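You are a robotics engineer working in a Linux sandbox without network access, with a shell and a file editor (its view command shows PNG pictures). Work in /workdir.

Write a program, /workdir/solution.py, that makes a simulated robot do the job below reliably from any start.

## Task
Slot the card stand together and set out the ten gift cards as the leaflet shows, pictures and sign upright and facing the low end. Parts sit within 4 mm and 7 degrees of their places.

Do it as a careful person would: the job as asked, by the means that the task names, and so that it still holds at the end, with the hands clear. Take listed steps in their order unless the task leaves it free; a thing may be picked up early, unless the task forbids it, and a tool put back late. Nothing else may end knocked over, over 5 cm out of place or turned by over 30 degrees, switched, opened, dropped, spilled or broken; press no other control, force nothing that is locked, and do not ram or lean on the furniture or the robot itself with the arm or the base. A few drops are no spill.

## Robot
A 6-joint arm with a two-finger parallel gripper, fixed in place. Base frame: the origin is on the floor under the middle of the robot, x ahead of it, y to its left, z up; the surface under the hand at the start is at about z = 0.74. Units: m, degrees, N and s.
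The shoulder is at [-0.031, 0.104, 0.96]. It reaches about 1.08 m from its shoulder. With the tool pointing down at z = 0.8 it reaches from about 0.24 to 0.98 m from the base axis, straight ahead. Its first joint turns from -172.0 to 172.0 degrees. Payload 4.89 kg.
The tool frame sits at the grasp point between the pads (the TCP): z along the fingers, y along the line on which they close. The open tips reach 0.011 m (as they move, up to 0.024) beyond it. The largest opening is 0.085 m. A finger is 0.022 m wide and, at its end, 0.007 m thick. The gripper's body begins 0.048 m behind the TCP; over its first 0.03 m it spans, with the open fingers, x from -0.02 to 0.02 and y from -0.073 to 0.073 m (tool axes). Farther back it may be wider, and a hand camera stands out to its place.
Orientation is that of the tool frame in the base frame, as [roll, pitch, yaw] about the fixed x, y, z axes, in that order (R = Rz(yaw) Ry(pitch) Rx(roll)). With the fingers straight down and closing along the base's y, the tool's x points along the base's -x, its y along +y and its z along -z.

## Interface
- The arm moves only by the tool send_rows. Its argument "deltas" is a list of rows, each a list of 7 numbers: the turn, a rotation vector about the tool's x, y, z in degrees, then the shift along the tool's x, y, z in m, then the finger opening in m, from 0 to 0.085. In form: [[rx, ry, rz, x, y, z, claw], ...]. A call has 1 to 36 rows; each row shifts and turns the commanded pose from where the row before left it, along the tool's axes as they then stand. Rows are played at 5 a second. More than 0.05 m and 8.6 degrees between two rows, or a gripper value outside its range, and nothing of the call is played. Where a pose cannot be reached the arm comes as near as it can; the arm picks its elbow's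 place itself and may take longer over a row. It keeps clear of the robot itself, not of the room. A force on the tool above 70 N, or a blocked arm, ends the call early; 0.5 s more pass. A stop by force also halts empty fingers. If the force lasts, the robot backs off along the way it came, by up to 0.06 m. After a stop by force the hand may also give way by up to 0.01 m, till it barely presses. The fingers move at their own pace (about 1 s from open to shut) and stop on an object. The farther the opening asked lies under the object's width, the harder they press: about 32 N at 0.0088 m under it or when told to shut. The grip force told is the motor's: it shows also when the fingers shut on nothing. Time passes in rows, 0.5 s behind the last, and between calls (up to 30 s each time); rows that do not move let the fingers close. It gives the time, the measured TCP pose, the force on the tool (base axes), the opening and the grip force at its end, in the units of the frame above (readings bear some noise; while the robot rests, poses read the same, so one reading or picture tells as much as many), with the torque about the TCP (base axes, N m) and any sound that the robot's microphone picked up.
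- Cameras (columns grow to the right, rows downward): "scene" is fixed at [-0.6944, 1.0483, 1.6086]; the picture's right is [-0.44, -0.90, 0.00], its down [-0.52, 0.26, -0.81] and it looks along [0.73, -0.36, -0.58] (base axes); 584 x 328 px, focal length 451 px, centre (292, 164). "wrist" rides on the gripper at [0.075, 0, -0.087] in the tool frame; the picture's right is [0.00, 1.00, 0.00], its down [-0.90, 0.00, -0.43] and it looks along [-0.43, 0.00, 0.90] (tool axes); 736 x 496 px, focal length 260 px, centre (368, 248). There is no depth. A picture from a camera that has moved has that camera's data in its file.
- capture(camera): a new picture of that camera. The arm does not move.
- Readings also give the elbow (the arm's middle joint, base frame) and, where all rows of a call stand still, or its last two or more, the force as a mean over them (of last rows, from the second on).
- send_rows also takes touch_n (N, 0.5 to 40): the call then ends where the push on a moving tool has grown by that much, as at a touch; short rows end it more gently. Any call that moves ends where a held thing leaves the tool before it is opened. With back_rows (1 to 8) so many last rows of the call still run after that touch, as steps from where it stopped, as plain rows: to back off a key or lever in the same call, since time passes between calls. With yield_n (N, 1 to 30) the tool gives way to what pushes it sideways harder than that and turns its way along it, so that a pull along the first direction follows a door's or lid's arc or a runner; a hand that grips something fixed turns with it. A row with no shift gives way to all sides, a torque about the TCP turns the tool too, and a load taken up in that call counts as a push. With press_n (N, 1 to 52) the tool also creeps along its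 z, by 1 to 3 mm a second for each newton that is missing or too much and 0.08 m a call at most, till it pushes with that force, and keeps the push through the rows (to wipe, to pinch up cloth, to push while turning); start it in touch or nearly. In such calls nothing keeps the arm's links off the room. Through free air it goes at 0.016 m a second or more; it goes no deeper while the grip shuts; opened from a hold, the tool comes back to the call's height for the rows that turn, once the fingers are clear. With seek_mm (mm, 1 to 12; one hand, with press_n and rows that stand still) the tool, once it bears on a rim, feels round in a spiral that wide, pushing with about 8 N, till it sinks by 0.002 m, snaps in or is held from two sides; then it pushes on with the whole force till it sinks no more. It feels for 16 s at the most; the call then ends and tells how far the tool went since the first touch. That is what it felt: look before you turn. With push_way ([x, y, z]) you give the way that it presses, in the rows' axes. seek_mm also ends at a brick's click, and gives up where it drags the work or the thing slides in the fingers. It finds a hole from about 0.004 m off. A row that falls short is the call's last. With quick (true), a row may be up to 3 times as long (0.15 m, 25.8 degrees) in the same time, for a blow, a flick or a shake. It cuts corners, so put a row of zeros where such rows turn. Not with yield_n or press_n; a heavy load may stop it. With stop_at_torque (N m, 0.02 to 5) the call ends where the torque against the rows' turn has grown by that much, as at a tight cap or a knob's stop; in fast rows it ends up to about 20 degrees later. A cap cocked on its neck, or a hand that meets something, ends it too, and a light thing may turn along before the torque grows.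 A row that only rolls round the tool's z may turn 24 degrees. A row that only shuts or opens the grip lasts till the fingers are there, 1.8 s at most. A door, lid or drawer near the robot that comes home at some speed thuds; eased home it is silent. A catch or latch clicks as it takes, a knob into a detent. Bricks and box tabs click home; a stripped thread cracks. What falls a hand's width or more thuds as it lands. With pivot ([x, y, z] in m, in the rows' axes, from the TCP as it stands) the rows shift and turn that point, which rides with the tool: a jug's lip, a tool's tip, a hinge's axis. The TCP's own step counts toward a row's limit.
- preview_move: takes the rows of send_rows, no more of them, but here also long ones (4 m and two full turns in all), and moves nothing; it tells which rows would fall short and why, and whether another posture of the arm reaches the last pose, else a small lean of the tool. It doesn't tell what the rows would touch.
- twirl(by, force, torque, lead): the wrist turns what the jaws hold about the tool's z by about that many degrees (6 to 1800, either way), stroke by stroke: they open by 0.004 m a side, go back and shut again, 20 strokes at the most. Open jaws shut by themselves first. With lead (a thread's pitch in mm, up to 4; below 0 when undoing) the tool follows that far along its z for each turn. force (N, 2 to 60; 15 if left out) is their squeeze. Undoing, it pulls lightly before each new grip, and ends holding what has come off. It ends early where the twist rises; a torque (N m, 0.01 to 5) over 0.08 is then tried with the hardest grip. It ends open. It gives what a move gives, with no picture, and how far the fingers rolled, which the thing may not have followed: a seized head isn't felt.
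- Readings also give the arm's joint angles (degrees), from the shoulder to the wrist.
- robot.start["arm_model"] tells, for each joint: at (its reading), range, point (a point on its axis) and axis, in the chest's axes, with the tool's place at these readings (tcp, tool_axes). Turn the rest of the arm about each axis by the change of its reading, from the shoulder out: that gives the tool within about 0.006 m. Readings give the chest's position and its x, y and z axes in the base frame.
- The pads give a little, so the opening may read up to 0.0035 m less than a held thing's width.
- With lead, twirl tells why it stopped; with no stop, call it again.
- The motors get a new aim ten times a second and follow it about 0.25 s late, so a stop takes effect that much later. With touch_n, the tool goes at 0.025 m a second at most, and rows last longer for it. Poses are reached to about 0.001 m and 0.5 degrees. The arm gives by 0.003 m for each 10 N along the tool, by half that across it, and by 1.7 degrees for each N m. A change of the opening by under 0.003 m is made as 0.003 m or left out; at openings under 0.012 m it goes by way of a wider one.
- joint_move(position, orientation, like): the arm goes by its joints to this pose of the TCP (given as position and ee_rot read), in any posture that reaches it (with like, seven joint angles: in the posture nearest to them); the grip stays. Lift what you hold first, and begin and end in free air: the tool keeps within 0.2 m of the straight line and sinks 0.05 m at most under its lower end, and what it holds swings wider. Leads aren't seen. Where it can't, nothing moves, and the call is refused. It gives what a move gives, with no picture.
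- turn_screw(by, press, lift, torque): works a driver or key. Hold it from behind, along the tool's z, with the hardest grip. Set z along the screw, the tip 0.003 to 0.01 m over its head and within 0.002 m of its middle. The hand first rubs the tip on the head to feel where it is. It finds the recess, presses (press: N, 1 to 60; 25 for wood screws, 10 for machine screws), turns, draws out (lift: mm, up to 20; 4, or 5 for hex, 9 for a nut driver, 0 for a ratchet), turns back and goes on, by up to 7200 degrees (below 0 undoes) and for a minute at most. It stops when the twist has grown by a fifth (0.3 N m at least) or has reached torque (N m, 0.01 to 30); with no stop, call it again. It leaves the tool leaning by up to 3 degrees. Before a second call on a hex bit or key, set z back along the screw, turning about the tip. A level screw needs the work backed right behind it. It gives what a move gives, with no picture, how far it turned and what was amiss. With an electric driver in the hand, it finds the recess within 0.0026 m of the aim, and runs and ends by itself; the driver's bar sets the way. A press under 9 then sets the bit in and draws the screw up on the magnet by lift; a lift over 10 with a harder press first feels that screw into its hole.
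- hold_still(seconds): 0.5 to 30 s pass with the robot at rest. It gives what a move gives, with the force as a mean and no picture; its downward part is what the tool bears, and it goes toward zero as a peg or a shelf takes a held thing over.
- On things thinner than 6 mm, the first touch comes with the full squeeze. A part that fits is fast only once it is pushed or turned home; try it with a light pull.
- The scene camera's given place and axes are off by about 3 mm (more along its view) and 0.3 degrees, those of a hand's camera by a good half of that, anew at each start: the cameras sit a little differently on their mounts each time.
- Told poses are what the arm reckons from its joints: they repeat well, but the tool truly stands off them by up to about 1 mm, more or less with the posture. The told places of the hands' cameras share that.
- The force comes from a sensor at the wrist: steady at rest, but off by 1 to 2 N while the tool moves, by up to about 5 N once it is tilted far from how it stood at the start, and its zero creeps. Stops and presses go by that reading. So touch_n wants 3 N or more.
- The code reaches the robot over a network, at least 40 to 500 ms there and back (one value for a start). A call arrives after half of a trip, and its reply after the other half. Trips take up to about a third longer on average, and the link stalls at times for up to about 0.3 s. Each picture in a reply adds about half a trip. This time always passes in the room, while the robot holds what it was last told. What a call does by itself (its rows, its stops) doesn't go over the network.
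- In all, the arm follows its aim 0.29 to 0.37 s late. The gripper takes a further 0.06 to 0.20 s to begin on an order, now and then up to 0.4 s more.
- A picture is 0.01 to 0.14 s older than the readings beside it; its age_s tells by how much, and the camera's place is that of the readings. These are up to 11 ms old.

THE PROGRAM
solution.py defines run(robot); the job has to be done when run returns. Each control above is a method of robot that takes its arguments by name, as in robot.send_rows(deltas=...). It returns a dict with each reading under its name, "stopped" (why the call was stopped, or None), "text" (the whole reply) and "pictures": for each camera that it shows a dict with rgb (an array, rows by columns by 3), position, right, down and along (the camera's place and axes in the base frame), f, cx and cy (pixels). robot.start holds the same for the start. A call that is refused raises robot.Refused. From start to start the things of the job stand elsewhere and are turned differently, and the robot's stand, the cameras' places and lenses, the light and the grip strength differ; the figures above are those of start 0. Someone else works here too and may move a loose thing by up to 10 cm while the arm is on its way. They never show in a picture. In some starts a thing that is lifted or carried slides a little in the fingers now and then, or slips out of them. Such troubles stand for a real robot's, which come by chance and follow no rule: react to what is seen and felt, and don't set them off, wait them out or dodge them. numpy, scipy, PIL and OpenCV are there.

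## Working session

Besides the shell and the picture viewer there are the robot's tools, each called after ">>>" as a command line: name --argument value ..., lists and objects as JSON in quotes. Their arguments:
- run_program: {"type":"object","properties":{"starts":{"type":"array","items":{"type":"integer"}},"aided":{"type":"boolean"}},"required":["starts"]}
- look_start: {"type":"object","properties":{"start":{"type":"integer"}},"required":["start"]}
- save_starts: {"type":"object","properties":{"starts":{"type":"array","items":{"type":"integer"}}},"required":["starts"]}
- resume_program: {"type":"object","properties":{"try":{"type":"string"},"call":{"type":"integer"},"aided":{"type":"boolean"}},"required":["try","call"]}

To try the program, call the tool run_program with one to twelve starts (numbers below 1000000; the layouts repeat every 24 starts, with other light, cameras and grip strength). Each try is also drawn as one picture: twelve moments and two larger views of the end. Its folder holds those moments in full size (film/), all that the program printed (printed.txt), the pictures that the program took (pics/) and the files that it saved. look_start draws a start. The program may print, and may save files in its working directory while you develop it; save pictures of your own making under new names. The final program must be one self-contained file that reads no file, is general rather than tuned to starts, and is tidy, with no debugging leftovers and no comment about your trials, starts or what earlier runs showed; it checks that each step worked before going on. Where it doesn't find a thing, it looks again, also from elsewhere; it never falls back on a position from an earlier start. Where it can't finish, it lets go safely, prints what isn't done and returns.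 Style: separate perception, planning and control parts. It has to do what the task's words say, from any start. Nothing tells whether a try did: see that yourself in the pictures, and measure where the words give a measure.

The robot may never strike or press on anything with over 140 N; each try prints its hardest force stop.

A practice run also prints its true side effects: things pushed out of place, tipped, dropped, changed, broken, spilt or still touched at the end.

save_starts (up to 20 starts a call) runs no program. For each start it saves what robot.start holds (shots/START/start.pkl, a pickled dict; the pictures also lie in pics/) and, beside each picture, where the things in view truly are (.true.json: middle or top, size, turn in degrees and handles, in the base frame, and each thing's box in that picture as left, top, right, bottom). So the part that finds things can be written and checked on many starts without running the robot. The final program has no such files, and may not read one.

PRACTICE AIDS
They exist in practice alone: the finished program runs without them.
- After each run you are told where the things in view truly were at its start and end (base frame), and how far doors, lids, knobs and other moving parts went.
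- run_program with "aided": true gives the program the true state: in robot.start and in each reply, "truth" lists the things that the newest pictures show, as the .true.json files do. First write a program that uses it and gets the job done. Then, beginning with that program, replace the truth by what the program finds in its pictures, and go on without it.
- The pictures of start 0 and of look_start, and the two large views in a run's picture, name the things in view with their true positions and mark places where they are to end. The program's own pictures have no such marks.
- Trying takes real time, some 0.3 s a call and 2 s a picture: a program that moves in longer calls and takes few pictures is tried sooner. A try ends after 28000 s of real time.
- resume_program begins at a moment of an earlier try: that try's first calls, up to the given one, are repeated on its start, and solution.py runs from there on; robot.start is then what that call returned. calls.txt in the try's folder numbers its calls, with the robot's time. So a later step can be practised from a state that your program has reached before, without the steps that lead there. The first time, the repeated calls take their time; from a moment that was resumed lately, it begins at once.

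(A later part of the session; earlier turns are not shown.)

```bash
cd /workdir; cat src/m3_perception.py
```

```text
# ======================================================================================
# Perception: cameras and the fitting of shapes to pictures
# ======================================================================================

LINEAR_LIGHT = (np.arange(256, dtype=np.float32) / 255) ** 2.2


def white_of(rgb):
    """The colour of white in a picture: that of its bright, nearly grey parts."""
    colours = rgb[::3, ::3].reshape(-1, 3).astype(np.float32) + 1
    greyish = colours[(colours.min(1) > 0.78 * colours.max(1)) & (colours.min(1) > 70)]
    if len(greyish) < 200:
        return np.full(3, np.percentile(colours, 90))
    return np.median(greyish[greyish.sum(1) >= np.percentile(greyish.sum(1), 40)], axis=0)


def bits_of(colours):
    return sum(1 << ANY.index(colour) for colour in set(colours))


class View:
    """A picture with its camera's pose; for the hand's camera also the tool's pose and opening."""

    def __init__(self, picture, tool=None, opening=None, white=None):
        self.rgb = np.ascontiguousarray(picture["rgb"][..., :3], np.uint8)
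        axes = np.stack([picture["right"], picture["down"], picture["along"]], axis=1)
        self.camera = pose_of(Rotation.from_matrix(axes).as_matrix(), np.array(picture["position"]) * 1000)
        self.focal, self.centre = picture["f"], np.array([picture["cx"], picture["cy"]]) - 0.5
        self.tool, self.opening = tool, opening
        self.white = white_of(self.rgb) if white is None else white

    def gripper(self):
        """The gripper as far as it may hide things, with a margin."""
        solids = gripper_solids(self.tool, self.opening) if self.tool is not None else []
        return [solid._replace(boxes=solid.boxes + [[-1.5], [1.5]]) for solid in solids]

    def project(self, points, camera=None):
        """The pixels and depths of points of the base frame."""
        local = apply(inverse(self.camera if camera is None else camera), points)
        depth = local[..., 2]
        return self.focal * local[..., :2] / np.maximum(depth, 1.0)[..., None] + self.centre, depth

    def shows(self, points, solids=(), margin=6):
        """Which points lie in the picture, with neither the gripper nor the solids in front."""
        pixels, depth = self.project(points)
        seen = (depth > 20) & (pixels > margin).all(-1) & (pixels < 2 * self.centre - margin).all(-1)
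        seen[seen] = ~hidden(self.camera[:3, 3], points[seen], [*solids, *self.gripper()])
        return seen

    def colours(self, pixels):
        """The picture between its pixels, in linear light."""
        light = LINEAR_LIGHT[self.rgb]
        where = [pixels[..., 1], pixels[..., 0]]
        return np.stack([map_coordinates(light[..., c], where, order=1, mode="nearest") for c in range(3)], -1)

    def shades(self, points):
        """The colours seen at points of the base frame, with white as 1."""
        return self.colours(self.project(points)[0]) ** (1 / 2.2) * 255 / self.white

    def hues(self):
        """The nearest of the kit's colours at every second pixel, as a bit."""
        shade = np.log(cv2.GaussianBlur(self.rgb, (0, 0), 0.7)[::2, ::2] / self.white + 0.03)
        hue = shade[..., None, [0, 2]] - shade[..., None, [1]]
        distance = np.linalg.norm(hue - np.array(list(HUES.values())), axis=-1)
        dark = shade.mean(-1) < np.log(0.36)
        distance[dark, ANY.index("white")] = distance[~dark, ANY.index("black")] = np.inf
        return 1 << distance.argmin(-1)

    def render(self, solids):
        """The depth and the colour bits that the solids and the gripper give to every second pixel."""
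        rows, columns = self.hues.shape
        pixels = np.stack(np.meshgrid(np.arange(columns), np.arange(rows)), -1) * 2
        rays = np.dstack([(pixels - self.centre) / self.focal, np.ones((rows, columns))])
        depths, expected = np.full((rows, columns), np.inf), np.full((rows, columns), bits_of(BACKGROUND))
        for pose, boxes, colours in [*solids, *self.gripper()]:
            local = inverse(pose) @ self.camera
            for block, corners, depth in zip(boxes, *self.project(apply(pose, corners_of(boxes)))):
                if not colours or depth.max() < 1:
                    continue
                low, high = np.clip([corners.min(0) / 2, corners.max(0) / 2 + 2], 0, 9999).astype(int)
                window = np.s_[low[1]:high[1], low[0]:high[0]] if depth.min() > 1 else np.s_[:, :]
                ray = rays[window] @ local[:3, :3].T + 1e-9
                near, far = (block[0] - local[:3, 3]) / ray, (block[1] - local[:3, 3]) / ray
                enter, leave = np.minimum(near, far).max(-1), np.maximum(near, far).min(-1)
                hit = (enter < leave) & (enter > 0) & (enter < depths[window])
                depths[window][hit], expected[window][hit] = enter[hit], bits_of(colours)
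        return depths, expected

    def plan(self, frame, x_range, y_range, cell):
        """The picture redrawn on the x-y plane of a frame, and which of its cells are in sight."""
        x, y = np.meshgrid(np.arange(*x_range, cell), np.arange(*y_range, cell))
        points = apply(frame, np.stack([x, y, np.zeros_like(x)], -1))
        pixels = self.project(points)[0].astype(np.float32)
        image = cv2.remap(self.rgb, pixels[..., 0], pixels[..., 1], cv2.INTER_LINEAR).astype(np.float32)
        coarse = points[::4, ::4]
        seen = self.shows(coarse.reshape(-1, 3), margin=2).reshape(coarse.shape[:2]).astype(np.uint8)
        seen = cv2.resize(cv2.erode(seen, np.ones((3, 3))), None, fx=4, fy=4, interpolation=cv2.INTER_NEAREST)
        return image, seen[:x.shape[0], :x.shape[1]] > 0


class EdgeMarks:
    """Points along those edges of a shape that a view should show."""

    def __init__(self, view, shape, pose, solids, spacing=6.0):
        length = np.linalg.norm(shape.end - shape.start, axis=1)
        depth = np.maximum(view.project(apply(pose, (shape.start + shape.end) / 2))[1], 80)
        counts = np.maximum(np.round(length * view.focal / depth / spacing), 1).astype(int)
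        edge = np.repeat(np.arange(len(counts)), counts)
        share = np.concatenate([(np.arange(n) + 0.5) / n for n in counts])
        run = (shape.end - shape.start)[edge] / length[edge, None]
        points = shape.start[edge] + run * (share * length[edge])[:, None]
        pixels = view.project(apply(pose, points))[0]
        along = view.project(apply(pose, points + run))[0] - pixels
        scale = np.linalg.norm(along, axis=1) + 1e-9
        across = np.stack([along[:, 1], -along[:, 0]], 1) / scale[:, None]
        inward = view.project(apply(pose, points + shape.inward[edge]))[0] - pixels
        across *= np.where((across * inward).sum(1) < 0, -1, 1)[:, None]
        keep = np.minimum(share, 1 - share) * length[edge] * scale > 1.5
        keep &= view.shows(apply(pose, points), [*solids, Solid(pose, shape.boxes, ANY)])
        self.view, self.edge, self.points, self.pixels = view, edge[keep], points[keep], pixels[keep]
        self.across, self.contrast = across[keep], shape.contrast[edge][keep]
        self.axis = np.abs(run[keep]).argmax(1)

    def match(self, reach):
        """Finds, within reach pixels across each edge, the step in the picture that it belongs to."""
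        offsets = np.arange(-reach - 2, reach + 2.01, 0.25)
        along = self.across[:, ::-1] * (1, -1)
        probes = (self.pixels[:, None, None] + self.across[:, None, None] * offsets[:, None, None]
                  + along[:, None, None] * np.array([-1.0, 0.0, 1.0])[:, None])
        profile = self.view.colours(probes).mean(2)
        slope = gaussian_filter1d(profile, 2.5, axis=1, order=1) * 4
        steepness = np.linalg.norm(slope, axis=2)
        steepness *= self.contrast[:, None] * slope[..., 0] >= 0
        level = np.linalg.norm(gaussian_filter1d(profile, 4, axis=1), axis=2)
        strength = (steepness / (level + 0.03))[:, 1:-1]
        peak = (steepness[:, 1:-1] >= steepness[:, :-2]) & (steepness[:, 1:-1] > steepness[:, 2:])
        peak &= (np.abs(offsets[1:-1]) <= reach) & (strength > 0.05)
        merit = peak * np.sqrt(strength) * np.exp(-0.5 * (offsets[1:-1] / (0.7 * reach)) ** 2)
        best, rows = merit.argmax(1) + 1, np.arange(len(merit))
        before, at, after = (steepness[rows, best + i] for i in (-1, 0, 1))
        offset = offsets[best] + 0.125 * (before - after) / np.minimum(before - 2 * at + after, -1e-9)
        self.found = merit.any(1)
        self.target = self.pixels + self.across * np.where(self.found, offset, 0)[:, None]
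        return self

    def misfit(self, pose, camera=None):
        """How far, in pixels, each point of the shape at this pose is from its matched step."""
        pixels = self.view.project(apply(pose, self.points), camera)[0]
        return np.where(self.found, ((pixels - self.target) * self.across).sum(1), 9.0)


def robust_solve(misfit, start, spread, tolerance):
    """Gauss-Newton on pixel misfits, with a prior of the given spread around zero on each unknown."""
    values, noise = np.array(start, float), 0.5
    for _ in range(6):
        residual = misfit(values)
        jacobian = np.stack([(misfit(values + 0.01 * e) - residual) / 0.01 for e in np.eye(len(values))], 1)
        weighted = jacobian.T / (1 + (residual / tolerance) ** 2) / noise ** 2
        normal = weighted @ jacobian + np.diag(1 / spread ** 2)
        values -= np.linalg.solve(normal, weighted @ residual + values / spread ** 2)
    return values


class Fit:
    """A shape's pose as found in pictures.

    share is the part of its edge points that bear it out, support that of the worst direction.
    """

    def __init__(self, pose, marks):
        self.pose, self.marks = pose, marks
        agree = np.concatenate([np.abs(m.misfit(pose)) < 0.9 for m in marks])
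        axis = np.concatenate([m.axis for m in marks])
        groups = [agree[axis == i] for i in range(3)]
        self.support = min((group.mean() for group in groups if len(group) >= 7), default=0.0)
        self.share = agree.mean() if len(agree) >= 12 else 0.0


def fit_shape(views, shape, guess, spread, solids=(), reaches=(5, 3, 2, 2), start=None, pivot=(0, 0, 0)):
    """Moves a shape from the guess (or from start) until its edges lie on those of the pictures.

    spread tells how far off the guess may be, along and about the shape's axes through pivot.
    """
    base, back = guess @ shift(*pivot), shift(*-np.array(pivot, float))
    values = np.zeros(6) if start is None else difference(base, start @ shift(*pivot))
    for reach in reaches:
        marks = [EdgeMarks(view, shape, base @ twist(values) @ back, solids).match(reach) for view in views]
        values = robust_solve(lambda v: np.concatenate([m.misfit(base @ twist(v) @ back) for m in marks]),
                              values, np.array(spread, float), reach / 5)
    return Fit(base @ twist(values) @ back, marks)


def edge_contrast(view, shape, guess, moves, solids=(), blur=1.2):
    """How much contrast the shape's edges meet at each of the poses guess @ move."""
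    marks = EdgeMarks(view, shape, guess, solids, spacing=8.0)
    if len(marks.points) < 8:
        return np.zeros(len(moves))
    image = cv2.GaussianBlur(np.log(view.rgb + np.float32(25)), (0, 0), blur)
    slope_x, slope_y = (cv2.Sobel(image, cv2.CV_32F, i, 1 - i) * blur / 8 for i in (1, 0))
    scores = []
    for move in moves:
        pixels = view.project(apply(guess @ move, marks.points))[0]
        column, row = np.clip(np.round(pixels), 0, 2 * view.centre - 1).astype(int).T
        slope = slope_x[row, column] * marks.across[:, :1] + slope_y[row, column] * marks.across[:, 1:]
        steepness = np.linalg.norm(slope, axis=1) * (marks.contrast * slope[:, 0] >= 0)
        scores.append(np.mean(steepness / (steepness + 0.12)))
    return np.array(scores)


def search_shape(view, shape, guess, moves, solids=(), blur=1.2):
    return guess @ moves[edge_contrast(view, shape, guess, moves, solids, blur).argmax()]


def grid_of_moves(pivot=(0, 0, 0), **ranges):
    """All combinations of shifts x, y, z and turns rx, ry, rz, each given as (limit, step)."""
    ticks = [np.arange(-ranges[k][0], ranges[k][0] + 1e-6, ranges[k][1]) if k in ranges else [0.0]
             for k in ("x", "y", "z", "rx", "ry", "rz")]
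    there = shift(*pivot)
    back = inverse(there)
    return [there @ twist(step) @ back for step in itertools.product(*ticks)]


def calibrate(views, board, solids):
    """The board's pose and the error of the hand camera's mount, from views at several angles."""
    told = [view.camera for view in views]
    spread = np.array([20, 20, 20, 0.02, 0.02, 5, 1.5, 1.5, 2.0, 0.2, 0.2, 0.2])
    values = np.zeros(12)
    for reach in (7, 5, 3, 2, 2):
        marks = [EdgeMarks(view, BOARD, board @ twist(values[:6]), solids).match(reach) for view in views]

        def misfit(v):
            return np.concatenate([m.misfit(board @ twist(v[:6]), camera @ twist(v[6:]))
                                   for m, camera in zip(marks, told)])

        values = robust_solve(misfit, values, spread, reach / 5)
        for view, camera in zip(views, told):
            view.camera = camera @ twist(values[6:])
    return Fit(board @ twist(values[:6]), marks), twist(values[6:])


# ======================================================================================
# Perception: finding things without a good guess
# ======================================================================================

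def match_turned(image, template, anchor, angles):
    """Correlates an image with a template at each angle: the best score and angle of each cell.

    anchor is the template's cell (column, row) that the result refers to.
    """
    radius = int(np.hypot(*np.maximum(anchor, np.subtract(template.shape[::-1], anchor)))) + 1
    best, best_angle = np.full(image.shape, -np.inf, np.float32), np.zeros(image.shape)
    for angle in angles:
        matrix = cv2.getRotationMatrix2D(tuple(map(float, anchor)), -float(angle), 1.0)
        matrix[:, 2] += radius - np.array(anchor)
        kernel = cv2.warpAffine(template, matrix, (2 * radius + 1, 2 * radius + 1))
        score = cv2.filter2D(image, -1, kernel, borderType=cv2.BORDER_CONSTANT)
        best_angle[score > best] = angle
        best = np.maximum(best, score)
    return best, best_angle


def find_tray(views):
    """The kit's frame, roughly, from the green mat with the board on it; and how well it matches."""
    cell, extent = 6.0, (-1200.0, 1200.0)
    level = shift(z=SURFACE_HEIGHT - TABLE_Z + MAT_Z)
    votes, counts = 0.0, 0.0
    for view in views:
        image, seen = view.plan(level, extent, extent, cell)
        red, green, blue = np.moveaxis(image / view.white + 0.02, -1, 0)
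        mat = (green > 1.08 * red) & (blue < 1.08 * green) & (blue > 0.95 * red) & (green > 0.2)
        votes, counts = votes + np.where(mat, 1.0, -0.2) * seen, counts + seen
    x, y = np.meshgrid(np.arange(-450, 451, cell), np.arange(-258, 145, cell))
    on_mat = (x > MAT_X[0]) & (x < MAT_X[1]) & (y > MAT_Y[0]) & (y < MAT_Y[1])
    on_board = (np.abs(x) < 125) & (np.abs(y) < 86)
    template = np.where(on_board, -2.0, np.where(on_mat, 1.0, -1.0)).astype(np.float32)
    template = (template - template.mean()) / (on_mat & ~on_board).sum()
    image = (votes / np.maximum(counts, 1)).astype(np.float32)
    score, angle = match_turned(image, template, (450 / cell, 258 / cell), np.arange(0, 360, 3))
    row, column = np.unravel_index(score.argmax(), score.shape)
    origin = shift(extent[0] + column * cell, extent[0] + row * cell, SURFACE_HEIGHT - TABLE_Z)
    return origin @ turn(Z, angle[row, column]), score.max()


def find_board(view, guess):
    coarse = search_shape(view, BOARD, guess, grid_of_moves(x=(36, 4), y=(36, 4), rz=(6, 1.5)), blur=2.5)
    return fit_shape([view], BOARD, coarse, (10, 10, 10, 0.05, 0.05, 3), reaches=(8, 5, 3, 2))


def is_wood(colours):
    """Which colours, with white as 1, are those of the pale wood's lit faces."""
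    red, green, blue = np.moveaxis(colours + 0.02, -1, 0)
    return (red > 1.25 * blue) & (red > green) & (red < 1.5 * green) & (red > 0.4)


def read_rail(view, pose, names, solids):
    """Which rail lies along the pose's x axis, and where: the best (agreement, name, pose).

    The rails are told apart by the dark slots and sockets on their middle line.
    """
    along = np.arange(-260.0, 260.1)
    points = apply(pose, [[(x, y, 0) for y in (-8.5, -1.5, 0.0, 1.5, 8.5)] for x in along])
    seen = view.shows(points.reshape(-1, 3), solids).reshape(-1, 5).all(1)
    colours = view.shades(points)
    wood, light = is_wood(colours[:, [0, 4]]).mean(1), colours.sum(-1)
    dimming = 1 - light[:, 1:4].min(1) / (light[:, [0, 4]].min(1) + 0.01)
    dark, black = np.clip((dimming - 0.03) / 0.2, 0, 1), np.clip((dimming - 0.15) / 0.3, 0, 1)
    x = np.abs(np.arange(-160.0, 160.1))
    inside, best = x < RAIL_LENGTH / 2, (0.0, None, pose)
    for name in names:
        slots, sockets = RAIL_HOLES[name]
        slot = (np.abs(x[:, None] - slot_places(slots)) < SLOT_LENGTH / 2).any(1)
        socket = sockets & (np.abs(x - SOCKET_X) < SOCKET_WIDTH / 2)
        wrong = sum(np.correlate(found * seen, expected * 1.0) for found, expected in (
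            (1 - wood, inside), (wood, ~inside), (1 - dark, slot), (1 - black, socket), (black, inside & ~slot & ~socket)))
        visible = np.correlate(seen * 1.0, np.ones_like(x))
        agreement = (1 - wrong / np.maximum(visible, 1)) * (visible > 200)
        place = agreement.argmax()
        best = max(best, (agreement[place], name, pose @ shift(place - 100.0)), key=lambda entry: entry[0])
    return best


def find_rails(view, kit, names, solids):
    """The poses of the rails that lie on the mat in a view, by name."""
    cell, x_range, y_range = 3.0, (-450.0, 600.0), (-420.0, 270.0)
    level = kit @ shift(z=MAT_Z + RAIL_HEIGHT)
    image, seen = view.plan(level, x_range, y_range, cell)
    wood = np.where(seen, is_wood(image / view.white), 0.3).astype(np.float32)
    x, y = np.meshgrid(np.arange(-156, 157, cell), np.arange(-27, 28, cell))
    inside = (np.abs(x) < RAIL_LENGTH / 2) & (np.abs(y) < RAIL_WIDTH / 2)
    template = np.where(inside, 1 / inside.sum(), -1 / (~inside).sum()).astype(np.float32)
    score, angle = match_turned(wood, template, (156 / cell, 27 / cell), np.arange(0, 180, 2))
    found, moves, shape = [], grid_of_moves(y=(9, 1), rz=(2.5, 0.5)), RAILS["three slot rail"]
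    while score.max() > 0.25 and len(found) < 8:
        row, column = np.unravel_index(score.argmax(), score.shape)
        guess = level @ shift(x_range[0] + column * cell, y_range[0] + row * cell) @ turn(Z, angle[row, column])
        run = turn(Z, angle[row, column])[:2, 0] * RAIL_LENGTH / 2 / cell
        cv2.line(score, *(np.round((column, row) + sign * run).astype(int).tolist() for sign in (-1, 1)), 0.0, 12)
        found.append(read_rail(view, search_shape(view, shape, guess, moves, solids), names, solids))
    rails = {}
    found.sort(key=lambda entry: entry[0])
    for agreement, name, pose in found:
        if agreement > 0.8:
            fit = fit_shape([view], RAILS[name], pose, (3, 2, 0.3, 0.2, 0.05, 1), solids, reaches=(3, 2, 2))
            if fit.support > 0.65:
                rails[name] = fit.pose
    return rails


def board_white(views, board, solids):
    """The colour of white for the hand's camera, from that of the bare board."""
    points = apply(board, BOARD.tiles[(BOARD.normals[:, 2] > 0)])
    colours = [view.shades(points[view.shows(points, solids)]) * view.white for view in views]
    return np.median(np.concatenate(colours), axis=0) / BOARD_COLOUR


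def hues_at(view, points, solids):
    """The colour bits at those of the points that a view shows."""
    column, row = np.round(view.project(points[view.shows(points, solids)])[0] / 2).astype(int).T
    return view.hues[row, column]


def name_cards(view, holders, solids):
    """The colour of the card in each holder, and the share of its border that shows it, at the least."""
    border = CARD.tiles[CARD.plain & (CARD.tiles[:, 1] < -0.9) & (CARD.tiles[:, 2] > 50)]
    shares = np.zeros((len(holders), len(CARD_COLOURS)))
    for lean in (-6, -4, -2, 0, 3, 6):
        cards = [Solid(holder @ turn(X, lean), CARD.boxes, ANY) for holder in holders]
        for i, card in enumerate(cards):
            hues = hues_at(view, apply(card.pose, border), [*solids, *cards])
            found = [(hues == bits_of([colour])).sum() / max(len(hues), 6) for colour in CARD_COLOURS]
            shares[i] = np.maximum(shares[i], found)
    rows, columns = linear_sum_assignment(-shares)
    return [CARD_COLOURS[i] for i in columns], shares[rows, columns].min()


class Evidence:
    """What pictures say for and against a thing of certain colours, the main one first, being at a place.

    A pixel speaks for it if it has such a colour and the known solids don't account for that; it
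    speaks against it if it shows just what the known solids would show without the thing.
    """

    def __init__(self, views, colours, solids):
        self.layers = []
        for view in views:
            depths, expected = view.render(solids)
            for axis in (0, 1):
                expected = np.bitwise_or.reduce([np.roll(expected, step, axis) for step in (-1, 0, 1)])
            main, own, explained = (view.hues & bits > 0 for bits in (bits_of(colours[:1]), bits_of(colours), expected))
            blobs = cv2.blur((own & ~explained).astype(np.float32), (3, 3)) > 0.5
            values = np.where(explained, np.select([main, own], [0.15, -0.3], -1.0), own & blobs)
            self.layers.append((view, np.pad(depths, 1), np.pad(values, 1)))

    def at(self, points):
        """For each view: its camera's place, the evidence at the points, and whether they are in sight."""
        for view, depths, values in self.layers:
            pixels, depth = view.project(points)
            cells = np.clip(pixels / 2 + 1.5, 0, np.array(values.shape[::-1]) - 1).astype(int)
            seen = (depth > 20) & (depth < depths[cells[..., 1], cells[..., 0]] + 1.0)
            yield view.camera[:3, 3], values[cells[..., 1], cells[..., 0]] * seen, seen

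    def weigh(self, shape, poses):
        """The evidence for the shape at each pose, and the area that it is drawn from."""
        rotations = np.swapaxes(poses[:, :3, :3], 1, 2)
        points, normals = shape.tiles @ rotations + poses[:, None, :3, 3], shape.normals @ rotations
        total, area = 0.0, 0.0
        for eye, value, seen in self.at(points):
            rays = eye - points
            size = np.maximum((normals * rays).sum(-1), 0) / np.linalg.norm(rays, axis=-1)
            total += (size * np.where(shape.plain, value, np.maximum(value, 0))).sum(1)
            area += (size * seen * np.where(shape.plain, 1.0, 0.5)).sum(1)
        return total, area

    def share(self, shape, pose):
        """The evidence for the shape at one pose, from -1 to about 1."""
        total, area = self.weigh(shape, pose[None])
        return total[0] / max(area[0], 200.0)

    def best(self, shape, poses):
        return poses[self.weigh(shape, np.array(poses))[0].argmax()]


def measure(view, shape, colours, guess, spread, wobbles, solids, reaches):
    """The fit of a shape that stands at about the guess, give or take one of the wobbles; and the evidence for it."""
    evidence, starts = Evidence([view], colours, solids), np.array([guess @ wobble for wobble in wobbles])
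    weights = evidence.weigh(shape, starts)[0]
    merits = weights / max(np.abs(weights).max(), 200.0) + 2 * edge_contrast(view, shape, guess, wobbles, solids)
    fits = [fit_shape([view], shape, starts[i], spread, solids, reaches) for i in np.argsort(-merits)[:6]]
    shares = [evidence.share(shape, fit.pose) for fit in fits]
    return max(zip(fits, shares), key=lambda found: found[0].share + found[1])


def is_missing(views, shape, colours, pose, solids, name=''):
    """Whether views that have the place in plain sight speak against a shape being at this pose."""
    if sum(view.shows(apply(pose, shape.tiles), solids).mean() for view in views) < 0.8:
        return False
    fit = fit_shape(views, shape, pose, (1.0, 1.0, 0.7, 2.0, 0.5, 0.5), solids, (3, 2, 2))
    note('      audit', name, 'edges %.2f evidence %.2f' % (fit.share, Evidence(views, colours, solids).share(shape, fit.pose)), difference(pose, fit.pose))
    return fit.share + Evidence(views, colours, solids).share(shape, fit.pose) < 0.45


def hunt(evidence, shape, kit, place, count=4):
    """The likeliest poses of a shape that may lie any way up near a place in the kit's frame."""
    random = np.random.default_rng(0)
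    ticks = np.arange(-240, 241, 8.0)
    cells = np.stack(np.meshgrid(place[0] + ticks, place[1] + ticks, np.arange(TABLE_Z + 2, 200, 6.0)), -1)
    cells = apply(kit, cells.reshape(-1, 3))
    votes = sum(value for _, value, _ in evidence.at(cells))
    cells = cells[np.argsort(-votes - random.random(len(votes)) * 0.5)[:600]]

    def poses_of(rotations, middles):
        poses = np.tile(np.eye(4), (len(middles), 1, 1))
        poses[:, :3, :3], poses[:, :3, 3] = rotations, middles - rotations @ shape.middle
        return poses

    seeds = 3000
    angles = random.uniform(-180, 180, (seeds, 3))
    angles[::2, :2] = random.integers(4, size=(seeds // 2, 2)) * 90
    rotations = Rotation.from_euler("xyz", angles, degrees=True).as_matrix()
    offsets = shape.middle - shape.tiles[random.integers(len(shape.tiles), size=seeds)]
    middles = cells[random.integers(len(cells), size=seeds)] + (rotations @ offsets[..., None])[..., 0] * 0.7
    scores = evidence.weigh(shape, poses_of(rotations, middles))[0]
    radii = np.sqrt(np.square(shape.tiles - shape.middle).mean(0))
    levers = np.sqrt(np.square(radii).sum() - np.square(radii))
    for kept, tries, step in ((200, 2, 8.0), (80, 4, 5.0), (30, 10, 2.5), (12, 24, 1.0)):
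        order = np.argsort(-scores)[:kept]
        rotations, middles, scores = rotations[order], middles[order], scores[order]
        for _ in range(18):
            moves = random.normal(size=(kept, tries, 6)) * (random.random((kept, tries, 6)) < 0.4) * step
            spins = Rotation.from_rotvec(moves[..., 3:].reshape(-1, 3) / levers).as_matrix()
            turned = rotations[:, None] @ spins.reshape(kept, tries, 3, 3)
            moved = middles[:, None] + (rotations[:, None] @ moves[..., :3, None])[..., 0]
            tried = evidence.weigh(shape, poses_of(turned.reshape(-1, 3, 3), moved.reshape(-1, 3)))[0]
            tried = tried.reshape(kept, tries)
            better = np.flatnonzero(tried.max(1) > scores)
            best = tried.argmax(1)[better]
            rotations[better], middles[better] = turned[better, best], moved[better, best]
            scores[better] = tried[better, best]
    return poses_of(rotations, middles)[np.argsort(-scores)[:count]]


def find_loose(views, shape, colours, solids, kit, place, guesses):
    """The fit of a shape that may lie any way up near a place, and the evidence for it."""
    evidence, best = Evidence(views, colours, solids), (-np.inf, None, 0.0)
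    for pose in [evidence.best(shape, guesses), *hunt(evidence, shape, kit, place)]:
        for reaches in ((7, 5, 3, 2), (3, 2, 2)):
            fit = fit_shape(views, shape, pose, (6, 6, 6, 8, 8, 8), solids, reaches, pivot=shape.middle)
            total = evidence.weigh(shape, fit.pose[None])[0][0]
            if total * fit.share ** 3 > best[0]:
                best = total * fit.share ** 3, fit, evidence.share(shape, fit.pose)
    return best[1:]


def face_of(views, shape, pose, solids):
    """The print on a plate's front, from the view that shows the most of it; NaN where it doesn't."""
    low, high = shape.boxes[0]
    x, z = np.meshgrid(np.arange(low[0] + 5, high[0] - 4.9), np.arange(low[2] + 5, high[2] - 4.9))
    points = apply(pose, np.stack([x, np.full_like(x, low[1]), z], -1))
    best = (0.15, np.full((*x.shape, 3), np.nan))
    for view in views:
        ray = view.camera[:3, 3] - points.mean((0, 1))
        seen = view.shows(points.reshape(-1, 3), solids).reshape(x.shape)
        merit = seen.mean() * -pose[:3, 1] @ ray / np.linalg.norm(ray)
        if merit > best[0]:
            best = merit, np.where(seen[..., None], cv2.GaussianBlur(np.log(view.shades(points) + 0.1), (0, 0), 1.2), np.nan)
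    return best[1]


def likeness(face, known):
    """The correlation of two prints, lessened if the first is faint; None if too little of them was seen."""
    both = ~np.isnan(face + known).any(-1)
    if both.mean() < 0.3:
        return None
    first, second = (image[both] - image[both].mean(0) for image in (face, known))
    return (first * second).mean() / (max(first.std(), 0.4 * second.std()) * second.std())


def orient(views, shape, pose, known, solids):
    """The pose of a printed plate turned so that it agrees with its known print; and whether that was seen."""
    poses = [pose @ flip for flip in shape.flips()]
    scores = [likeness(face_of(views, shape, flipped, solids), known) for flipped in poses]
    note('      orient', scores)
    best = max(range(4), key=lambda i: 0.3 if scores[i] is None else scores[i])
    return poses[best], scores[best] is not None and scores[best] > 0.3


def orient_rail(views, shape, pose, solids):
    """The pose of a rail rolled so that its slots are where they are seen, or else underneath."""
    rolls = [pose @ shape.turned(X, angle) for angle in (0, 90, 180, 270)]
    fits = [fit_shape(views, BLANK_RAIL, roll, (4, 3, 3, 8, 1, 1), solids, (3, 2, 2), pivot=shape.middle) for roll in rolls]
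    fits = [fit_shape(views, shape, fit.pose, (3, 1, 1, 2, 0.5, 0.5), solids, (3, 2, 2), pivot=shape.middle) for fit in fits]
    best = max(fits, key=lambda fit: fit.share)
    return best.pose if best.share > 0.65 else min(rolls, key=lambda roll: roll[2, 2])
```

```bash
cd /workdir; cat src/m4_planning.py
```

```text
# ======================================================================================
# Planning: reach and paths
# ======================================================================================

HOVER = 35.0        # how far the fingers come in along their length


class Setback(Exception):
    """A step did not go as planned."""


class Dropped(Setback):
    """The part in the hand has slipped out."""


class Kinematics:
    """The arm's joints, from the model that the robot tells at the start."""

    LINK_RADIUS = 58.0

    def __init__(self, start):
        model, chest = start["arm_model"], np.array(start["chest position"]) * 1000
        used = [i for i, axis in enumerate(model["axis"]) if np.any(axis)]
        self.at, self.range = np.array(model["at"])[used], np.array(model["range"])[used]
        self.axes = [np.array(model["axis"][i]) / np.linalg.norm(model["axis"][i]) for i in used]
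        self.points = np.array(model["point"])[used] * 1000 + chest
        axes = Rotation.from_euler("xyz", start["ee_rot"], degrees=True).as_matrix()
        self.tool = pose_of(axes, np.array(model["tcp"]) * 1000 + chest)

    def azimuth(self, tool):
        """About what the first joint reads at this pose of the tool."""
        x, y, _ = apply(tool, (0, 0, -240)) - self.points[0]
        return np.degrees(np.arctan2(y, x)) - 10

    def rough_roll(self, tool):
        return wrap(self.azimuth(tool) + 180 - heading(tool @ FINGERS_DOWN))

    def roll(self, tool):
        """What the last joint reads at this pose of the tool; exactly so where it is near its end."""
        rough = self.rough_roll(tool)
        posture = self.posture(tool) if abs(rough) > 140 else None
        return rough if posture is None else posture[0][5]

    def posture(self, target):
        """The joints' angles and places with the tool at the target and the elbow up, or None."""
        angles = np.array([self.azimuth(target), 30, 80, 110, 90, self.rough_roll(target)])
        for _ in range(25):
            pose, axes, points = np.eye(4), [], []
            for axis, point, angle in zip(self.axes, self.points, angles - self.at):
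                axes.append(pose[:3, :3] @ axis)
                points.append(apply(pose, point))
                pose = pose @ shift(*point) @ turn(axis, angle) @ shift(*-point)
            pose = pose @ self.tool
            lever = 300.0
            spin = Rotation.from_matrix(target[:3, :3] @ pose[:3, :3].T).as_rotvec()
            error = np.r_[target[:3, 3] - pose[:3, 3], spin * lever]
            if np.linalg.norm(error) < 0.5:
                return np.r_[angles[:5], wrap(angles[5])], np.array(points)
            jacobian = np.hstack([np.cross(axes, pose[:3, 3] - np.array(points)), np.array(axes) * lever]).T
            step = np.degrees(np.linalg.solve(jacobian.T @ jacobian + 100 * np.eye(6), jacobian.T @ error))
            angles = angles + step * min(1.0, 20 / np.abs(step).max())
        return None

    def line(self, start, end, step, angle):
        """Poses along a straight line, turning the way round that the last joint allows."""
        swing = wrap(self.azimuth(end) - self.azimuth(start)) - (self.roll(end) - self.roll(start))
        if np.linalg.norm(difference(start, end)[3:]) < 20 and abs(swing) < 90:
            swing = 0.0
        rest = twist_of(inverse(start) @ turn(Z, -swing) @ end)[3:]
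        travel = end[:3, 3] - start[:3, 3]
        count = max(np.linalg.norm(travel) / step, (abs(swing) + np.linalg.norm(rest)) / angle)
        count = max(1, int(np.ceil(count - 1e-6)))
        return [pose_of((turn(Z, swing * s) @ start @ twist(np.r_[0, 0, 0, rest * s]))[:3, :3],
                        start[:3, 3] + travel * s) for s in np.arange(1, count + 1) / count]


class Room:
    """The known things around the robot, and what they leave free for the arm and the hand."""

    CELL, EXTENT, HEADROOM = 4.0, 900.0, 12.0

    def __init__(self, kinematics, kit, solids, suspected):
        self.kinematics, self.kit, self.into_kit = kinematics, kit, inverse(kit)
        self.solids, self.suspected = solids, suspected     # paths also avoid where lost parts may be

    def fits(self, tool, opening, margin):
        """Whether the hand is clear of all else."""
        points = hand_points(opening)
        return all(clearance(apply(tool, some), self.solids, margin + 1) > margin for some in (points[::11], points))

    def reaches(self, tool, bend=22.0):
        """Whether the arm gets there with a bent elbow, no joint near its end and its links clear."""
        posture = self.kinematics.posture(tool)
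        if posture is None:
            return False
        (angles, joints), limits, radius = posture, self.kinematics.range, self.kinematics.LINK_RADIUS
        links = np.concatenate([np.linspace(a, b, 4) for a, b in zip(joints[2:], joints[3:])])
        return (angles[2] > bend and 22 < angles[4] < 158
                and np.all(angles > limits[:, 0] + 8) and np.all(angles < limits[:, 1] - 8)
                and apply(self.into_kit, links)[:, 0].max() < WALL_X - radius
                and clearance(links, self.solids, radius + 9) > radius + 8)

    def works_at(self, tool):
        """Whether the arm gets there, and from there well up."""
        return self.reaches(tool) and self.reaches(raised(tool, 100), bend=14)

    def leads_to(self, tool, opening, margin):
        """Whether the hand is clear on its way from above, in along its fingers, and straight up again."""
        outside = tool @ shift(z=-HOVER)
        way = [tool, tool @ shift(z=-HOVER / 3), outside, *(raised(outside, height) for height in (25, 60, 100))]
        return all(self.fits(pose, opening, margin) for pose in way)

    def lets_rise(self, points):
        """Whether there is nothing over the points."""
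        return all(clearance(points + Z * height, self.solids, 1.0) > -1.5 for height in range(6, 150, 12))

    def cells(self, points):
        return np.clip((points[:, :2] + self.EXTENT) / self.CELL, 0, 2 * self.EXTENT / self.CELL - 1).astype(np.int32)

    def skyline(self):
        """The height of the tallest thing near each place."""
        heights = np.full((int(2 * self.EXTENT / self.CELL),) * 2, TABLE_Z, np.float32)
        blocks = [block for pose, boxes, _ in [*self.solids, *self.suspected]
                  for block in apply(self.into_kit @ pose, corners_of(boxes))]
        for corners in sorted(blocks, key=lambda c: c[:, 2].max()):
            cv2.fillConvexPoly(heights, cv2.convexHull(self.cells(corners)), float(corners[:, 2].max()))
        return cv2.dilate(heights, np.ones((5, 5)))

    def lift(self, tool, points):
        """How far the tool must rise for the points that ride on it to be clear."""
        points = apply(self.into_kit @ tool, points)
        column, row = self.cells(points).T
        return max(0.0, (self.skyline[row, column] + self.HEADROOM - points[:, 2]).max())

    def route(self, start, goal, points):
        """A way from over the start to over the goal that stays low, but clears everything."""
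        line = [start, *self.kinematics.line(start, goal, 10.0, 2.5)]
        levels, index = np.array([pose[2, 3] for pose in line]), np.arange(len(line))
        lifts = np.array([self.lift(pose, points) for pose in line])
        apart = np.abs(index[:, None] - index)
        needed = np.where(lifts > 0, levels + lifts, -np.inf) - 8.0 * np.maximum(apart - 2, 0)
        return [raised(pose, max(0.0, lift)) for pose, lift in zip(line, needed.max(1) - levels)]

    def viewpoints(self, place, height=150.0):
        """Poses of the hand from which its camera sees a place in the kit's frame from all sides."""
        for facing in (-90, 180, 90, 0, -135, -45, 135, 45):
            for tilt in (-20, -8):
                tool = hand_pose(self.kit, *place, facing, tilt) @ shift(30, 0, -height)
                tool = raised(tool, self.lift(tool, hand_points(85.0)))
                if self.reaches(tool, bend=14):
                    yield tool
                    break


Grasp = collections.namedtuple("Grasp", "tool width")       # the tool's pose in a part's frame


def grasp_at(x, z, width, facing=0.0, lean=0.0, frame=np.eye(4)):
    """The grasp with the finger tips at (x, z) of a frame on the part, closing along its y.

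    facing 0 puts the camera toward +x, 180 toward -x; lean tips the hand toward +x.
    """
    return Grasp(frame @ shift(x, 0, z) @ turn(Y, lean) @ turn(Z, facing) @ FINGERS_DOWN @ shift(z=-tip_reach(width)), width)


def hand_pose(frame, x, y, z, facing=-90.0, tilt=0.0):
    """The hand over a place; a tilt above zero turns the fingers toward the camera's side."""
    return frame @ shift(x, y, z) @ turn(Z, facing) @ FINGERS_DOWN @ turn(Y, tilt)


# ======================================================================================
# Planning: how each kind of part is handled
# ======================================================================================

def spiral(pitch_x, pitch_y, count, stretch=1.0):
    """Offsets around a place, the nearest first; they spread that much farther along x."""
    cells = sorted(itertools.product(range(-8, 9), repeat=2), key=lambda c: np.hypot(c[0] / stretch, c[1]))
    return [(i * pitch_x, j * pitch_y) for i, j in cells[:count]]


class Part:
    """A piece of the kit.  Its origin lies where it is set in."""

    colours = WOOD              # by which it is known, the main one first
    printed = False             # whether its front and its top are told by a print
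    turns = (0,)                # turns about z after which it looks the same
    play = (0.7, 0.5, 0.3, 1.0, 0.3, 0.4)       # how freely it stands in a slot
    wobbles, reaches = [np.eye(4)], (3, 2, 2)
    aside = 80.0                # how far beside the grasp it is looked at, so that its face shows
    gaps = (12.0, 9.0, 5.0, 3.0)    # room left beside it for each finger, the most first
    release = 4.0               # how far each finger backs off to let go
    sag = 20.0                  # how much lower it may hang after a slide in the fingers
    rim = holder_rim = TAB_DEPTH    # height over its seat, and over a holder, at which it begins to go in
    tilt = 0.0                  # it goes in with its top leaning toward the low end by this much
    setback = 0.0               # and first comes down this far behind its seat
    press, squaring = 4.0, 4.0  # newtons with which it is pushed home, and flat onto the rim
    home = 1.5                  # it can't be blocked at less than this over its seat
    offsets = spiral(0.8, 0.7, 33, 2.5)         # where to try when it does not go in
    holders = ()                # where on the tray it can be stood
    stands = ()                 # the turns about y at which it stands on an edge

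    def __init__(self, name, shape, pose, bearers=(), place=None):
        self.name, self.shape, self.pose, self.bearers, self.place = name, shape, pose, bearers, place
        self.outline, self.face = shape, None       # by which it is found, and its print as first seen
        self.done, self.oriented, self.tries = False, True, 0
        self.last_seen, self.suspected = None, []   # once lost: where to look, and poses that it may have

    def solid(self):
        return Solid(self.pose, self.shape.boxes, self.colours)

    def obstacle(self):
        return self.solid()

    def seat(self):
        bearer = self.bearers[0].pose
        return shift(*apply(bearer, self.place[:3, 3])) @ turn(Z, heading(bearer @ self.place))

    def entering(self, seat, x=0.0, y=0.0, z=0.0):
        """Its pose on the way in, at an offset from the seat."""
        return seat @ shift(x, y, z) @ turn(X, self.tilt)

    def orient(self, views, pose, solids):
        """Its pose from that of its outline, and whether it is certain which way round it is."""
        return orient(views, self.shape, pose, self.face, solids) if self.face is not None else (pose, True)

    def misplacement(self, seat):
        return min((difference(seat, self.pose @ turn(Z, angle)) for angle in self.turns),
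                   key=lambda error: np.linalg.norm(error[3:]))

    def sits_in(self, seat):
        return self.pose is not None and np.all(np.abs(self.misplacement(seat)) < self.tolerance)

    def pinches(self):
        """Grasps by which it can be taken off a bare top."""
        return []


class Side(Part):
    colours, aside, sag, press, squaring = ("brown", "wood", "orange"), 60.0, 22.0, 8.0, 14.0
    tolerance = (2.5, 2.5, 1.8, 4.0, 1.2, 2.0)
    holders, stands = SIDE_HOLDERS, (0, 90)

    def grasps(self):
        return [grasp_at(10, 36, PLATE, facing) for facing in (180, 0)]

    def pinches(self):
        height = STEPS[1][1] - NOTCH_DEPTH + TAB_DEPTH
        return flat_pinches(shift(z=height / 2 - TAB_DEPTH), height, [0.0])


class Rail(Part):
    """It goes in tilted: its front edge finds the steps' notches, and the hand clears the rail above."""

    colours, turns, play, reaches = ("wood", "brown"), (0, 180), (2.0, 2.0, 1.5, 0.5, 0.6, 1.0), (5, 3, 2, 2)
    aside, gaps, release = 0.0, (7.0, 4.0, 2.0, 1.2), 2.5
    rim, tilt, setback = NOTCH_DEPTH + RAIL_NOTCH, 8.0, 2.2
    offsets = (0.0, -0.7, 0.7, -1.4, 1.4, -0.35, 0.35, -1.05, 1.05, -2.1, 2.1, -2.8, 2.8, 0.0, -0.7, 0.7)
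    tolerance = (3.0, 2.8, 1.9, 3.0, 0.65, 1.0)
    HOLDS = (0, 20, -20, 40, -40, 60, -60, 80, -80)

    def __init__(self, *details):
        super().__init__(*details)
        self.outline = BLANK_RAIL

    def orient(self, views, pose, solids):
        return orient_rail(views, self.shape, pose, solids), True

    def seat(self):
        return self.bearers[0].pose @ self.place

    def entering(self, seat, x=0.0, y=0.0, z=0.0):
        ceiling = RAIL_NOTCH - RAIL_HEIGHT
        rise = RAIL_WIDTH / 2 * np.sin(np.radians(self.tilt))
        return seat @ shift(x, y, z + ceiling + rise) @ turn(X, self.tilt) @ shift(z=-ceiling)

    def grasps(self):
        return [grasp_at(x, -depth, RAIL_WIDTH, facing) for x in self.HOLDS
                for depth in (12, 9, 7, 5.5) for facing in (0, 180)]

    def pinches(self):
        sections = (RAIL_WIDTH, RAIL_HEIGHT), (RAIL_HEIGHT, RAIL_WIDTH)
        return [grasp_at(x, height / 2 - depth, width, facing, lean, shift(*self.shape.middle) @ turn(X, 90 * roll))
                for lean in (0, 25, -25) for x in self.HOLDS for depth in (13, 9, 6.5) for facing in (0, 180)
                for roll, (width, height) in enumerate(sections * 2)]


class Card(Part):
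    printed, wobbles, gaps = True, grid_of_moves(rx=(7, 0.7)), (14.0, 9.0, 6.0, 4.0)
    rim, holder_rim, tilt, home = SLOT_DEPTH, HOLDER_DEPTH, -1.7, 6.5
    offsets = spiral(1.2, 1.5, 25, 3.0)
    tolerance = (2.8, 2.8, 2.8, 6.9, 2.5, 3.0)
    holders, stands = CARD_HOLDERS, (0, 90, -90, 180)

    def __init__(self, colour, *details):
        super().__init__(f"{colour} card", CARD, None, *details)
        self.colours = {"black": ("black", "white"), "white": ("white", "pink")}.get(colour, (colour,))

    def solid(self):
        return Solid(self.pose, self.shape.boxes, self.colours + PRINT)

    def obstacle(self):
        """A touch merely tips a card upright in its seat."""
        return self.solid()._replace(pose=upright(self.pose)) if self.done else self.solid()

    def grasps(self):
        return [grasp_at(0, CARD_HEIGHT - depth, CARD_THICKNESS, facing, lean) for lean in (0, 15, 25, 35, 45)
                for facing in (0, 180) for depth in (22, 18, 15, 12)]


class Topper(Part):
    colours, turns = ("pink", "wood", "brown"), (0, 180)
    play, wobbles = (0.5, 0.5, 0.3, 1.0, 1.0, 3.0), grid_of_moves(rx=(5, 1), ry=(5, 1))
    rim, holder_rim, home, offsets = SOCKET_DEPTH, SOCKET_DEPTH, 8.0, spiral(0.7, 0.7, 45)
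    tolerance = (2.0, 2.0, 2.8, 6.5, 6.5, 6.9)
    holders = TOPPER_HOLDERS

    def grasps(self):
        """By the wings; or, when it lies flat, across the stem."""
        wings = [grasp_at(0, 65, PLATE, facing, lean) for lean in (0, 15, 25) for facing in (0, 180)]
        return wings + [grasp_at(side * lift, z, STEM, facing, side * lean, turn(Z, 90))
                        for lean, lift in ((45, 4.8), (55, 3.3), (38, 5.6)) for z in (34, 26)
                        for side in (1, -1) for facing in (0, 180)]


class Sign(Part):
    """It is held by one end with the hand leaning outward, clear of the cards behind its slot."""

    colours, printed, wobbles = ("brown", "white", "wood", "orange"), True, grid_of_moves(rx=(12, 1.5))
    release, sag, rim, holder_rim, tilt = 3.0, 30.0, SIGN_DEPTH, HOLDER_DEPTH, 3.0
    press, squaring, home = 6.0, 8.0, 2.5
    tolerance = (2.5, 2.5, 2.2, 6.9, 1.2, 2.0)
    holders, stands = (SIGN_HOLDER,), (0, 90, -90, 180)

    def grasps(self):
        return [grasp_at(end * x, z, PLATE, facing if end > 0 else 180 - facing, end * lean)
                for x, z, lean in ((66, 20, 55), (70, 24, 50), (74, 24, 55)) for end in (1, -1) for facing in (180, 0)]

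    def pinches(self):
        return flat_pinches(shift(z=SIGN_HEIGHT / 2), SIGN_HEIGHT, [0.0, 30.0, -30.0, 55.0, -55.0])


def flat_pinches(middle, width, places):
    """Grasps across a wooden plate that lies on either face."""
    return [grasp_at(x, 1.0 - PLATE / 2, width, facing, 0.0, middle @ turn(X, angle))
            for x in places for angle in (90, -90) for facing in (0, 180)]


# How to take a part: its pose, the tool's pose and opening as the fingers close, and the grasp that results.
Pick = collections.namedtuple("Pick", "start tool opening grasp")


def plan_pick(room, part, start, grasp, margin):
    """The pick by this grasp, if it is in reach and clear of all else."""
    tool = start @ grasp.tool
    if slant(-tool[:3, 2]) < 62:
        for opening in (min(grasp.width + 2 * gap, 85.0) for gap in part.gaps):
            if room.leads_to(tool, opening, margin):
                return Pick(start, tool, opening, grasp) if room.works_at(tool) else None
    return None


def can_release(room, part, tool, grasp, margin):
    return (room.fits(tool, grasp.width, margin) and room.leads_to(tool, grasp.width + 2 * part.release, margin)
            and room.works_at(tool))


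def plan_transfer(room, part, start, seat, margin):
    """The first pick after which the part can be set into the seat."""
    for grasp in part.grasps():
        if can_release(room, part, part.entering(seat, y=part.setback / 2) @ grasp.tool, grasp, margin):
            for angle in part.turns:
                pick = plan_pick(room, part, start @ turn(Z, angle), grasp, margin)
                if pick:
                    return pick
    return None


def plan_move(room, part, start, stopovers):
    """The pick that takes the part to its seat, or to a stopover where the grasp can be changed; and that stopover."""
    if slant(start[:3, 2]) > 13 and not room.lets_rise(apply(start, part.shape.skin)):
        return None
    for margin in (1.5, 0.3):
        pick = plan_transfer(room, part, start, part.seat(), margin)
        if pick:
            return pick, None
        for stopover in stopovers:
            pick = plan_transfer(room, part, start, stopover, margin)
            if pick and plan_transfer(room, part, stopover, part.seat(), margin + 1):
                return pick, stopover
    return None


# ======================================================================================
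# Planning: getting hold of a part that has fallen
# ======================================================================================

# Where on the tray a plate can be stood on its edge between loose fingers.
STANDING_PLACES = ((250, -60, MAT_Z), (230, 20, MAT_Z), (0, 0, 0), (0, -124, MAT_Z), (-88, -124, MAT_Z),
                   (190, -130, MAT_Z), (-164, -120, MAT_Z))
LOOSE = 12.0        # the opening in which it stands then

# A plate on its edge: its pose, and the grasps through which the loose fingers swing.
Stand = collections.namedtuple("Stand", "pose swing")


def lean_of(grasp):
    """From which direction in a plate's plane the hand comes: 0 from its top, 90 from its +x."""
    return np.degrees(np.arctan2(-grasp.tool[0, 2], -grasp.tool[2, 2]))


def facing_of(grasp):
    return 0 if grasp.tool[1, 1] < 0 else 180


def deep_grasp(shape, lean, facing):
    """A plate's grasp from a direction, as near its middle as the fingers are long."""
    x, _, z = apply(turn(Y, -lean), shape.skin - shape.middle).T
    tips = shape.middle + turn(Y, lean)[:3, 2] * max(0.0, z[np.abs(x) < 30].max() - 42)
    return grasp_at(tips[0], tips[2], shape.thickness, facing, lean)


def plan_stand(room, part, angle, grasp, lean):
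    """Where to stand the held plate, turned by angle about its y, and swing the hand on to the lean."""
    shape, first = part.shape, lean_of(grasp)
    swing = [deep_grasp(shape, step, facing_of(grasp)) for step in np.linspace(first, first + wrap(lean - first), 7)]
    turned = turn(Y, angle) @ shift(*-shape.middle)
    turned = raised(turned, -apply(turned, shape.skin)[:, 2].min())
    for place, yaw in itertools.product(STANDING_PLACES, (0, 180, 90, -90)):
        pose = room.kit @ shift(*place) @ turn(Z, yaw) @ turned
        tools = [pose @ step.tool for step in (grasp, *swing[::3])]
        if (clearance(apply(raised(pose, 9), shape.skin), room.solids) > 8 and room.lets_rise(apply(pose, shape.skin))
                and all(room.fits(raised(tool, height), LOOSE, 5) for tool in tools for height in (0, 30))
                and all(room.works_at(tool) and abs(room.kinematics.roll(tool)) < 150 for tool in tools)):
            return Stand(pose, swing)
    return None


def plan_righting(room, part, grasp, holders):
    """The stands by which a held plate is turned upright, a quarter turn at a time, and the holder that then takes it."""
    last = deep_grasp(part.shape, 0.0, facing_of(grasp))
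    holder = next((holder for holder in holders if can_release(room, part, part.entering(holder) @ last.tool, last, 2.0)), None)

    def stands_from(held, left):
        for angle in sorted(part.stands, key=abs):
            if abs(wrap(lean_of(held) + angle)) < 61 and abs(angle) <= left:
                onward = [0.0] if angle == 0 else [-angle + way * step for step in (45, 35, 55) for way in (1, -1)
                                                   if abs(wrap(angle - way * 90)) < abs(angle)]
                for lean in onward:
                    stand = plan_stand(room, part, angle, held, lean)
                    rest = [] if angle == 0 else stand and stands_from(stand.swing[-1], abs(angle) - 90)
                    if stand and rest is not None:
                        return [stand, *rest]
        return None

    stands = stands_from(grasp, 180) if holder is not None else None
    return stands and (stands, holder)


@functools.lru_cache(maxsize=None)
def edge_picks(shape, face):
    """Picks of a plate by its faces at any edge, in its own frame, the surest first.

    Where there is little room under the edge, the hand comes at an angle from over the given face:
    the lower finger gets under the edge, and the plate swings into line as it is lifted.
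    """
    low, high = shape.skin.min(0), shape.skin.max(0)
    grid = np.array(list(itertools.product(np.arange(low[0] + 0.5, high[0]), [0.0], np.arange(low[2] + 0.5, high[2]))))
    body = [Solid(np.eye(4), shape.boxes, ())]
    grid, picks = grid[distances(grid, body) <= 0], []
    for lean in range(-180, 180, 45):
        x, _, z = apply(turn(Y, -lean), grid).T
        for across in np.arange(-12, 13) * 7.0 + x[z.argmax()] * (lean % 90 > 0):
            band = np.abs(x - across) < 11
            for angle, depth, gap in ((0, 26, 7), (0, 15, 4), (0, 10, 2.5), (15, 18, 4), (15, 11, 2.5), (30, 14, 3),
                                      (30, 9, 2), (38, 11, 2.5), (38, 7.5, 1.5), (46, 10, 2.5), (46, 6.5, 1.5), (54, 6, 1.5)):
                edge = z[band].max(initial=-np.inf) + 0.5
                area = (band & (z > edge - depth)).sum()
                if area > max(6 * depth, 70):
                    span = depth * np.tan(np.radians(angle))
                    opening = span + shape.thickness / np.cos(np.radians(angle)) + 2 * gap
                    rim = turn(Y, lean) @ shift(across, 0, edge)
                    tipped = rim @ turn(X, -face * angle) @ shift(y=face * span / 2)
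                    merit = np.sqrt(area) - angle / 8 - abs(lean) / 60 - abs(across - x.mean()) / 25
                    picks += [(merit, Pick(np.eye(4), grasp_at(0, -depth, opening, facing, 0, tipped).tool, opening,
                                           grasp_at(0, -depth - span / 4, shape.thickness, facing, 0, rim)))
                              for facing in (0, 180)]
    return [pick for _, pick in sorted(picks, key=lambda entry: -entry[0])]


def picks_by_an_edge(room, part, pose):
    """Those picks by an edge that are open to the hand with the plate at this pose."""
    picks = edge_picks(part.shape, 1 if pose[2, 1] > 0 else -1)
    tools = pose @ np.array([pick.tool for pick in picks])
    probes = np.array([[(x, side * (pick.opening / 2 + y), z, 1) for side in (1, -1) for x, y, z in HAND_CORNERS] for pick in picks])
    probes = (probes @ np.swapaxes(tools, 1, 2))[..., :3]
    room_left = distances(probes.reshape(-1, 3), room.solids, 3.0).reshape(len(picks), -1).min(1)
    body = Room(room.kinematics, room.kit, [Solid(pose, part.shape.boxes, ())], [])
    for margin in (2.0, 0.3):
        for pick, tool, left in zip(picks, tools, room_left):
            if (left > margin and slant(-tool[:3, 2]) < 76 and room.leads_to(tool, pick.opening, margin)
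                    and body.leads_to(tool, pick.opening, 0.5) and room.works_at(tool)
                    and room.lets_rise(apply(tool, hand_points(pick.opening)[::7]))):
                yield pick._replace(start=pose, tool=tool)


def plan_retrieval(room, part, pose, holders):
    """How to take a fallen plate by an edge and stand it in a holder: the pick, the stands and the holder."""
    if not part.stands or not room.lets_rise(apply(pose, part.shape.skin)):
        return None
    tried = collections.Counter()
    for pick in picks_by_an_edge(room, part, pose):
        way = round(lean_of(pick.grasp)), facing_of(pick.grasp)
        tried[way] += 1
        righting = tried[way] <= 2 and plan_righting(room, part, pick.grasp, holders)
        if righting:
            return pick, *righting
    return None


def resting_poses(room, part, grasp):
    """Poses in which a pinched part can be laid on the holders; a rail leaning so that it rolls toward upright."""
    level = FINGERS_DOWN @ inverse(grasp.tool)
    level = turn(Y, np.degrees(np.arctan(level[2, 0] / level[0, 0]))) @ level
    for (x, y, yaw), half_turn in itertools.product(RESTS, (0, 180)):
        pose = turn(Z, half_turn) @ level
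        if isinstance(part, Rail) and pose[2, 2] < 0.5:
            if pose[1, 2] < -0.5:
                continue
            pose = turn(X, 50 if pose[2, 2] > -0.5 else 58) @ pose
        points = apply(pose, part.shape.skin)
        lowest = points[points[:, 2] < points[:, 2].min() + 0.1].mean(0)
        yield room.kit @ shift(x, y) @ turn(Z, yaw) @ shift(0, 8.0 * (np.abs(pose[2, :3]).max() < 0.95), 0) @ shift(*-lowest) @ pose


def plan_rest(room, part, holders):
    """How to pinch a fallen part and lay it where it can be taken properly: the pick, and its pose there."""
    if room.lets_rise(apply(part.pose, part.shape.skin)):
        for margin, grasp in itertools.product((1.5, 0.3), part.pinches()):
            upward = slant(-(part.pose @ grasp.tool)[:3, 2]) < 50
            pick = upward and plan_pick(room, part, part.pose, grasp, min(margin, 0.3) if part.stands else margin)
            for pose in resting_poses(room, part, grasp) if pick else ():
                if (room.lets_rise(apply(pose, part.shape.skin)) and can_release(room, part, pose @ grasp.tool, grasp, 0.3)
                        and (not part.stands or plan_retrieval(room, part, pose, holders))):
                    return pick, pose
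    return None
```

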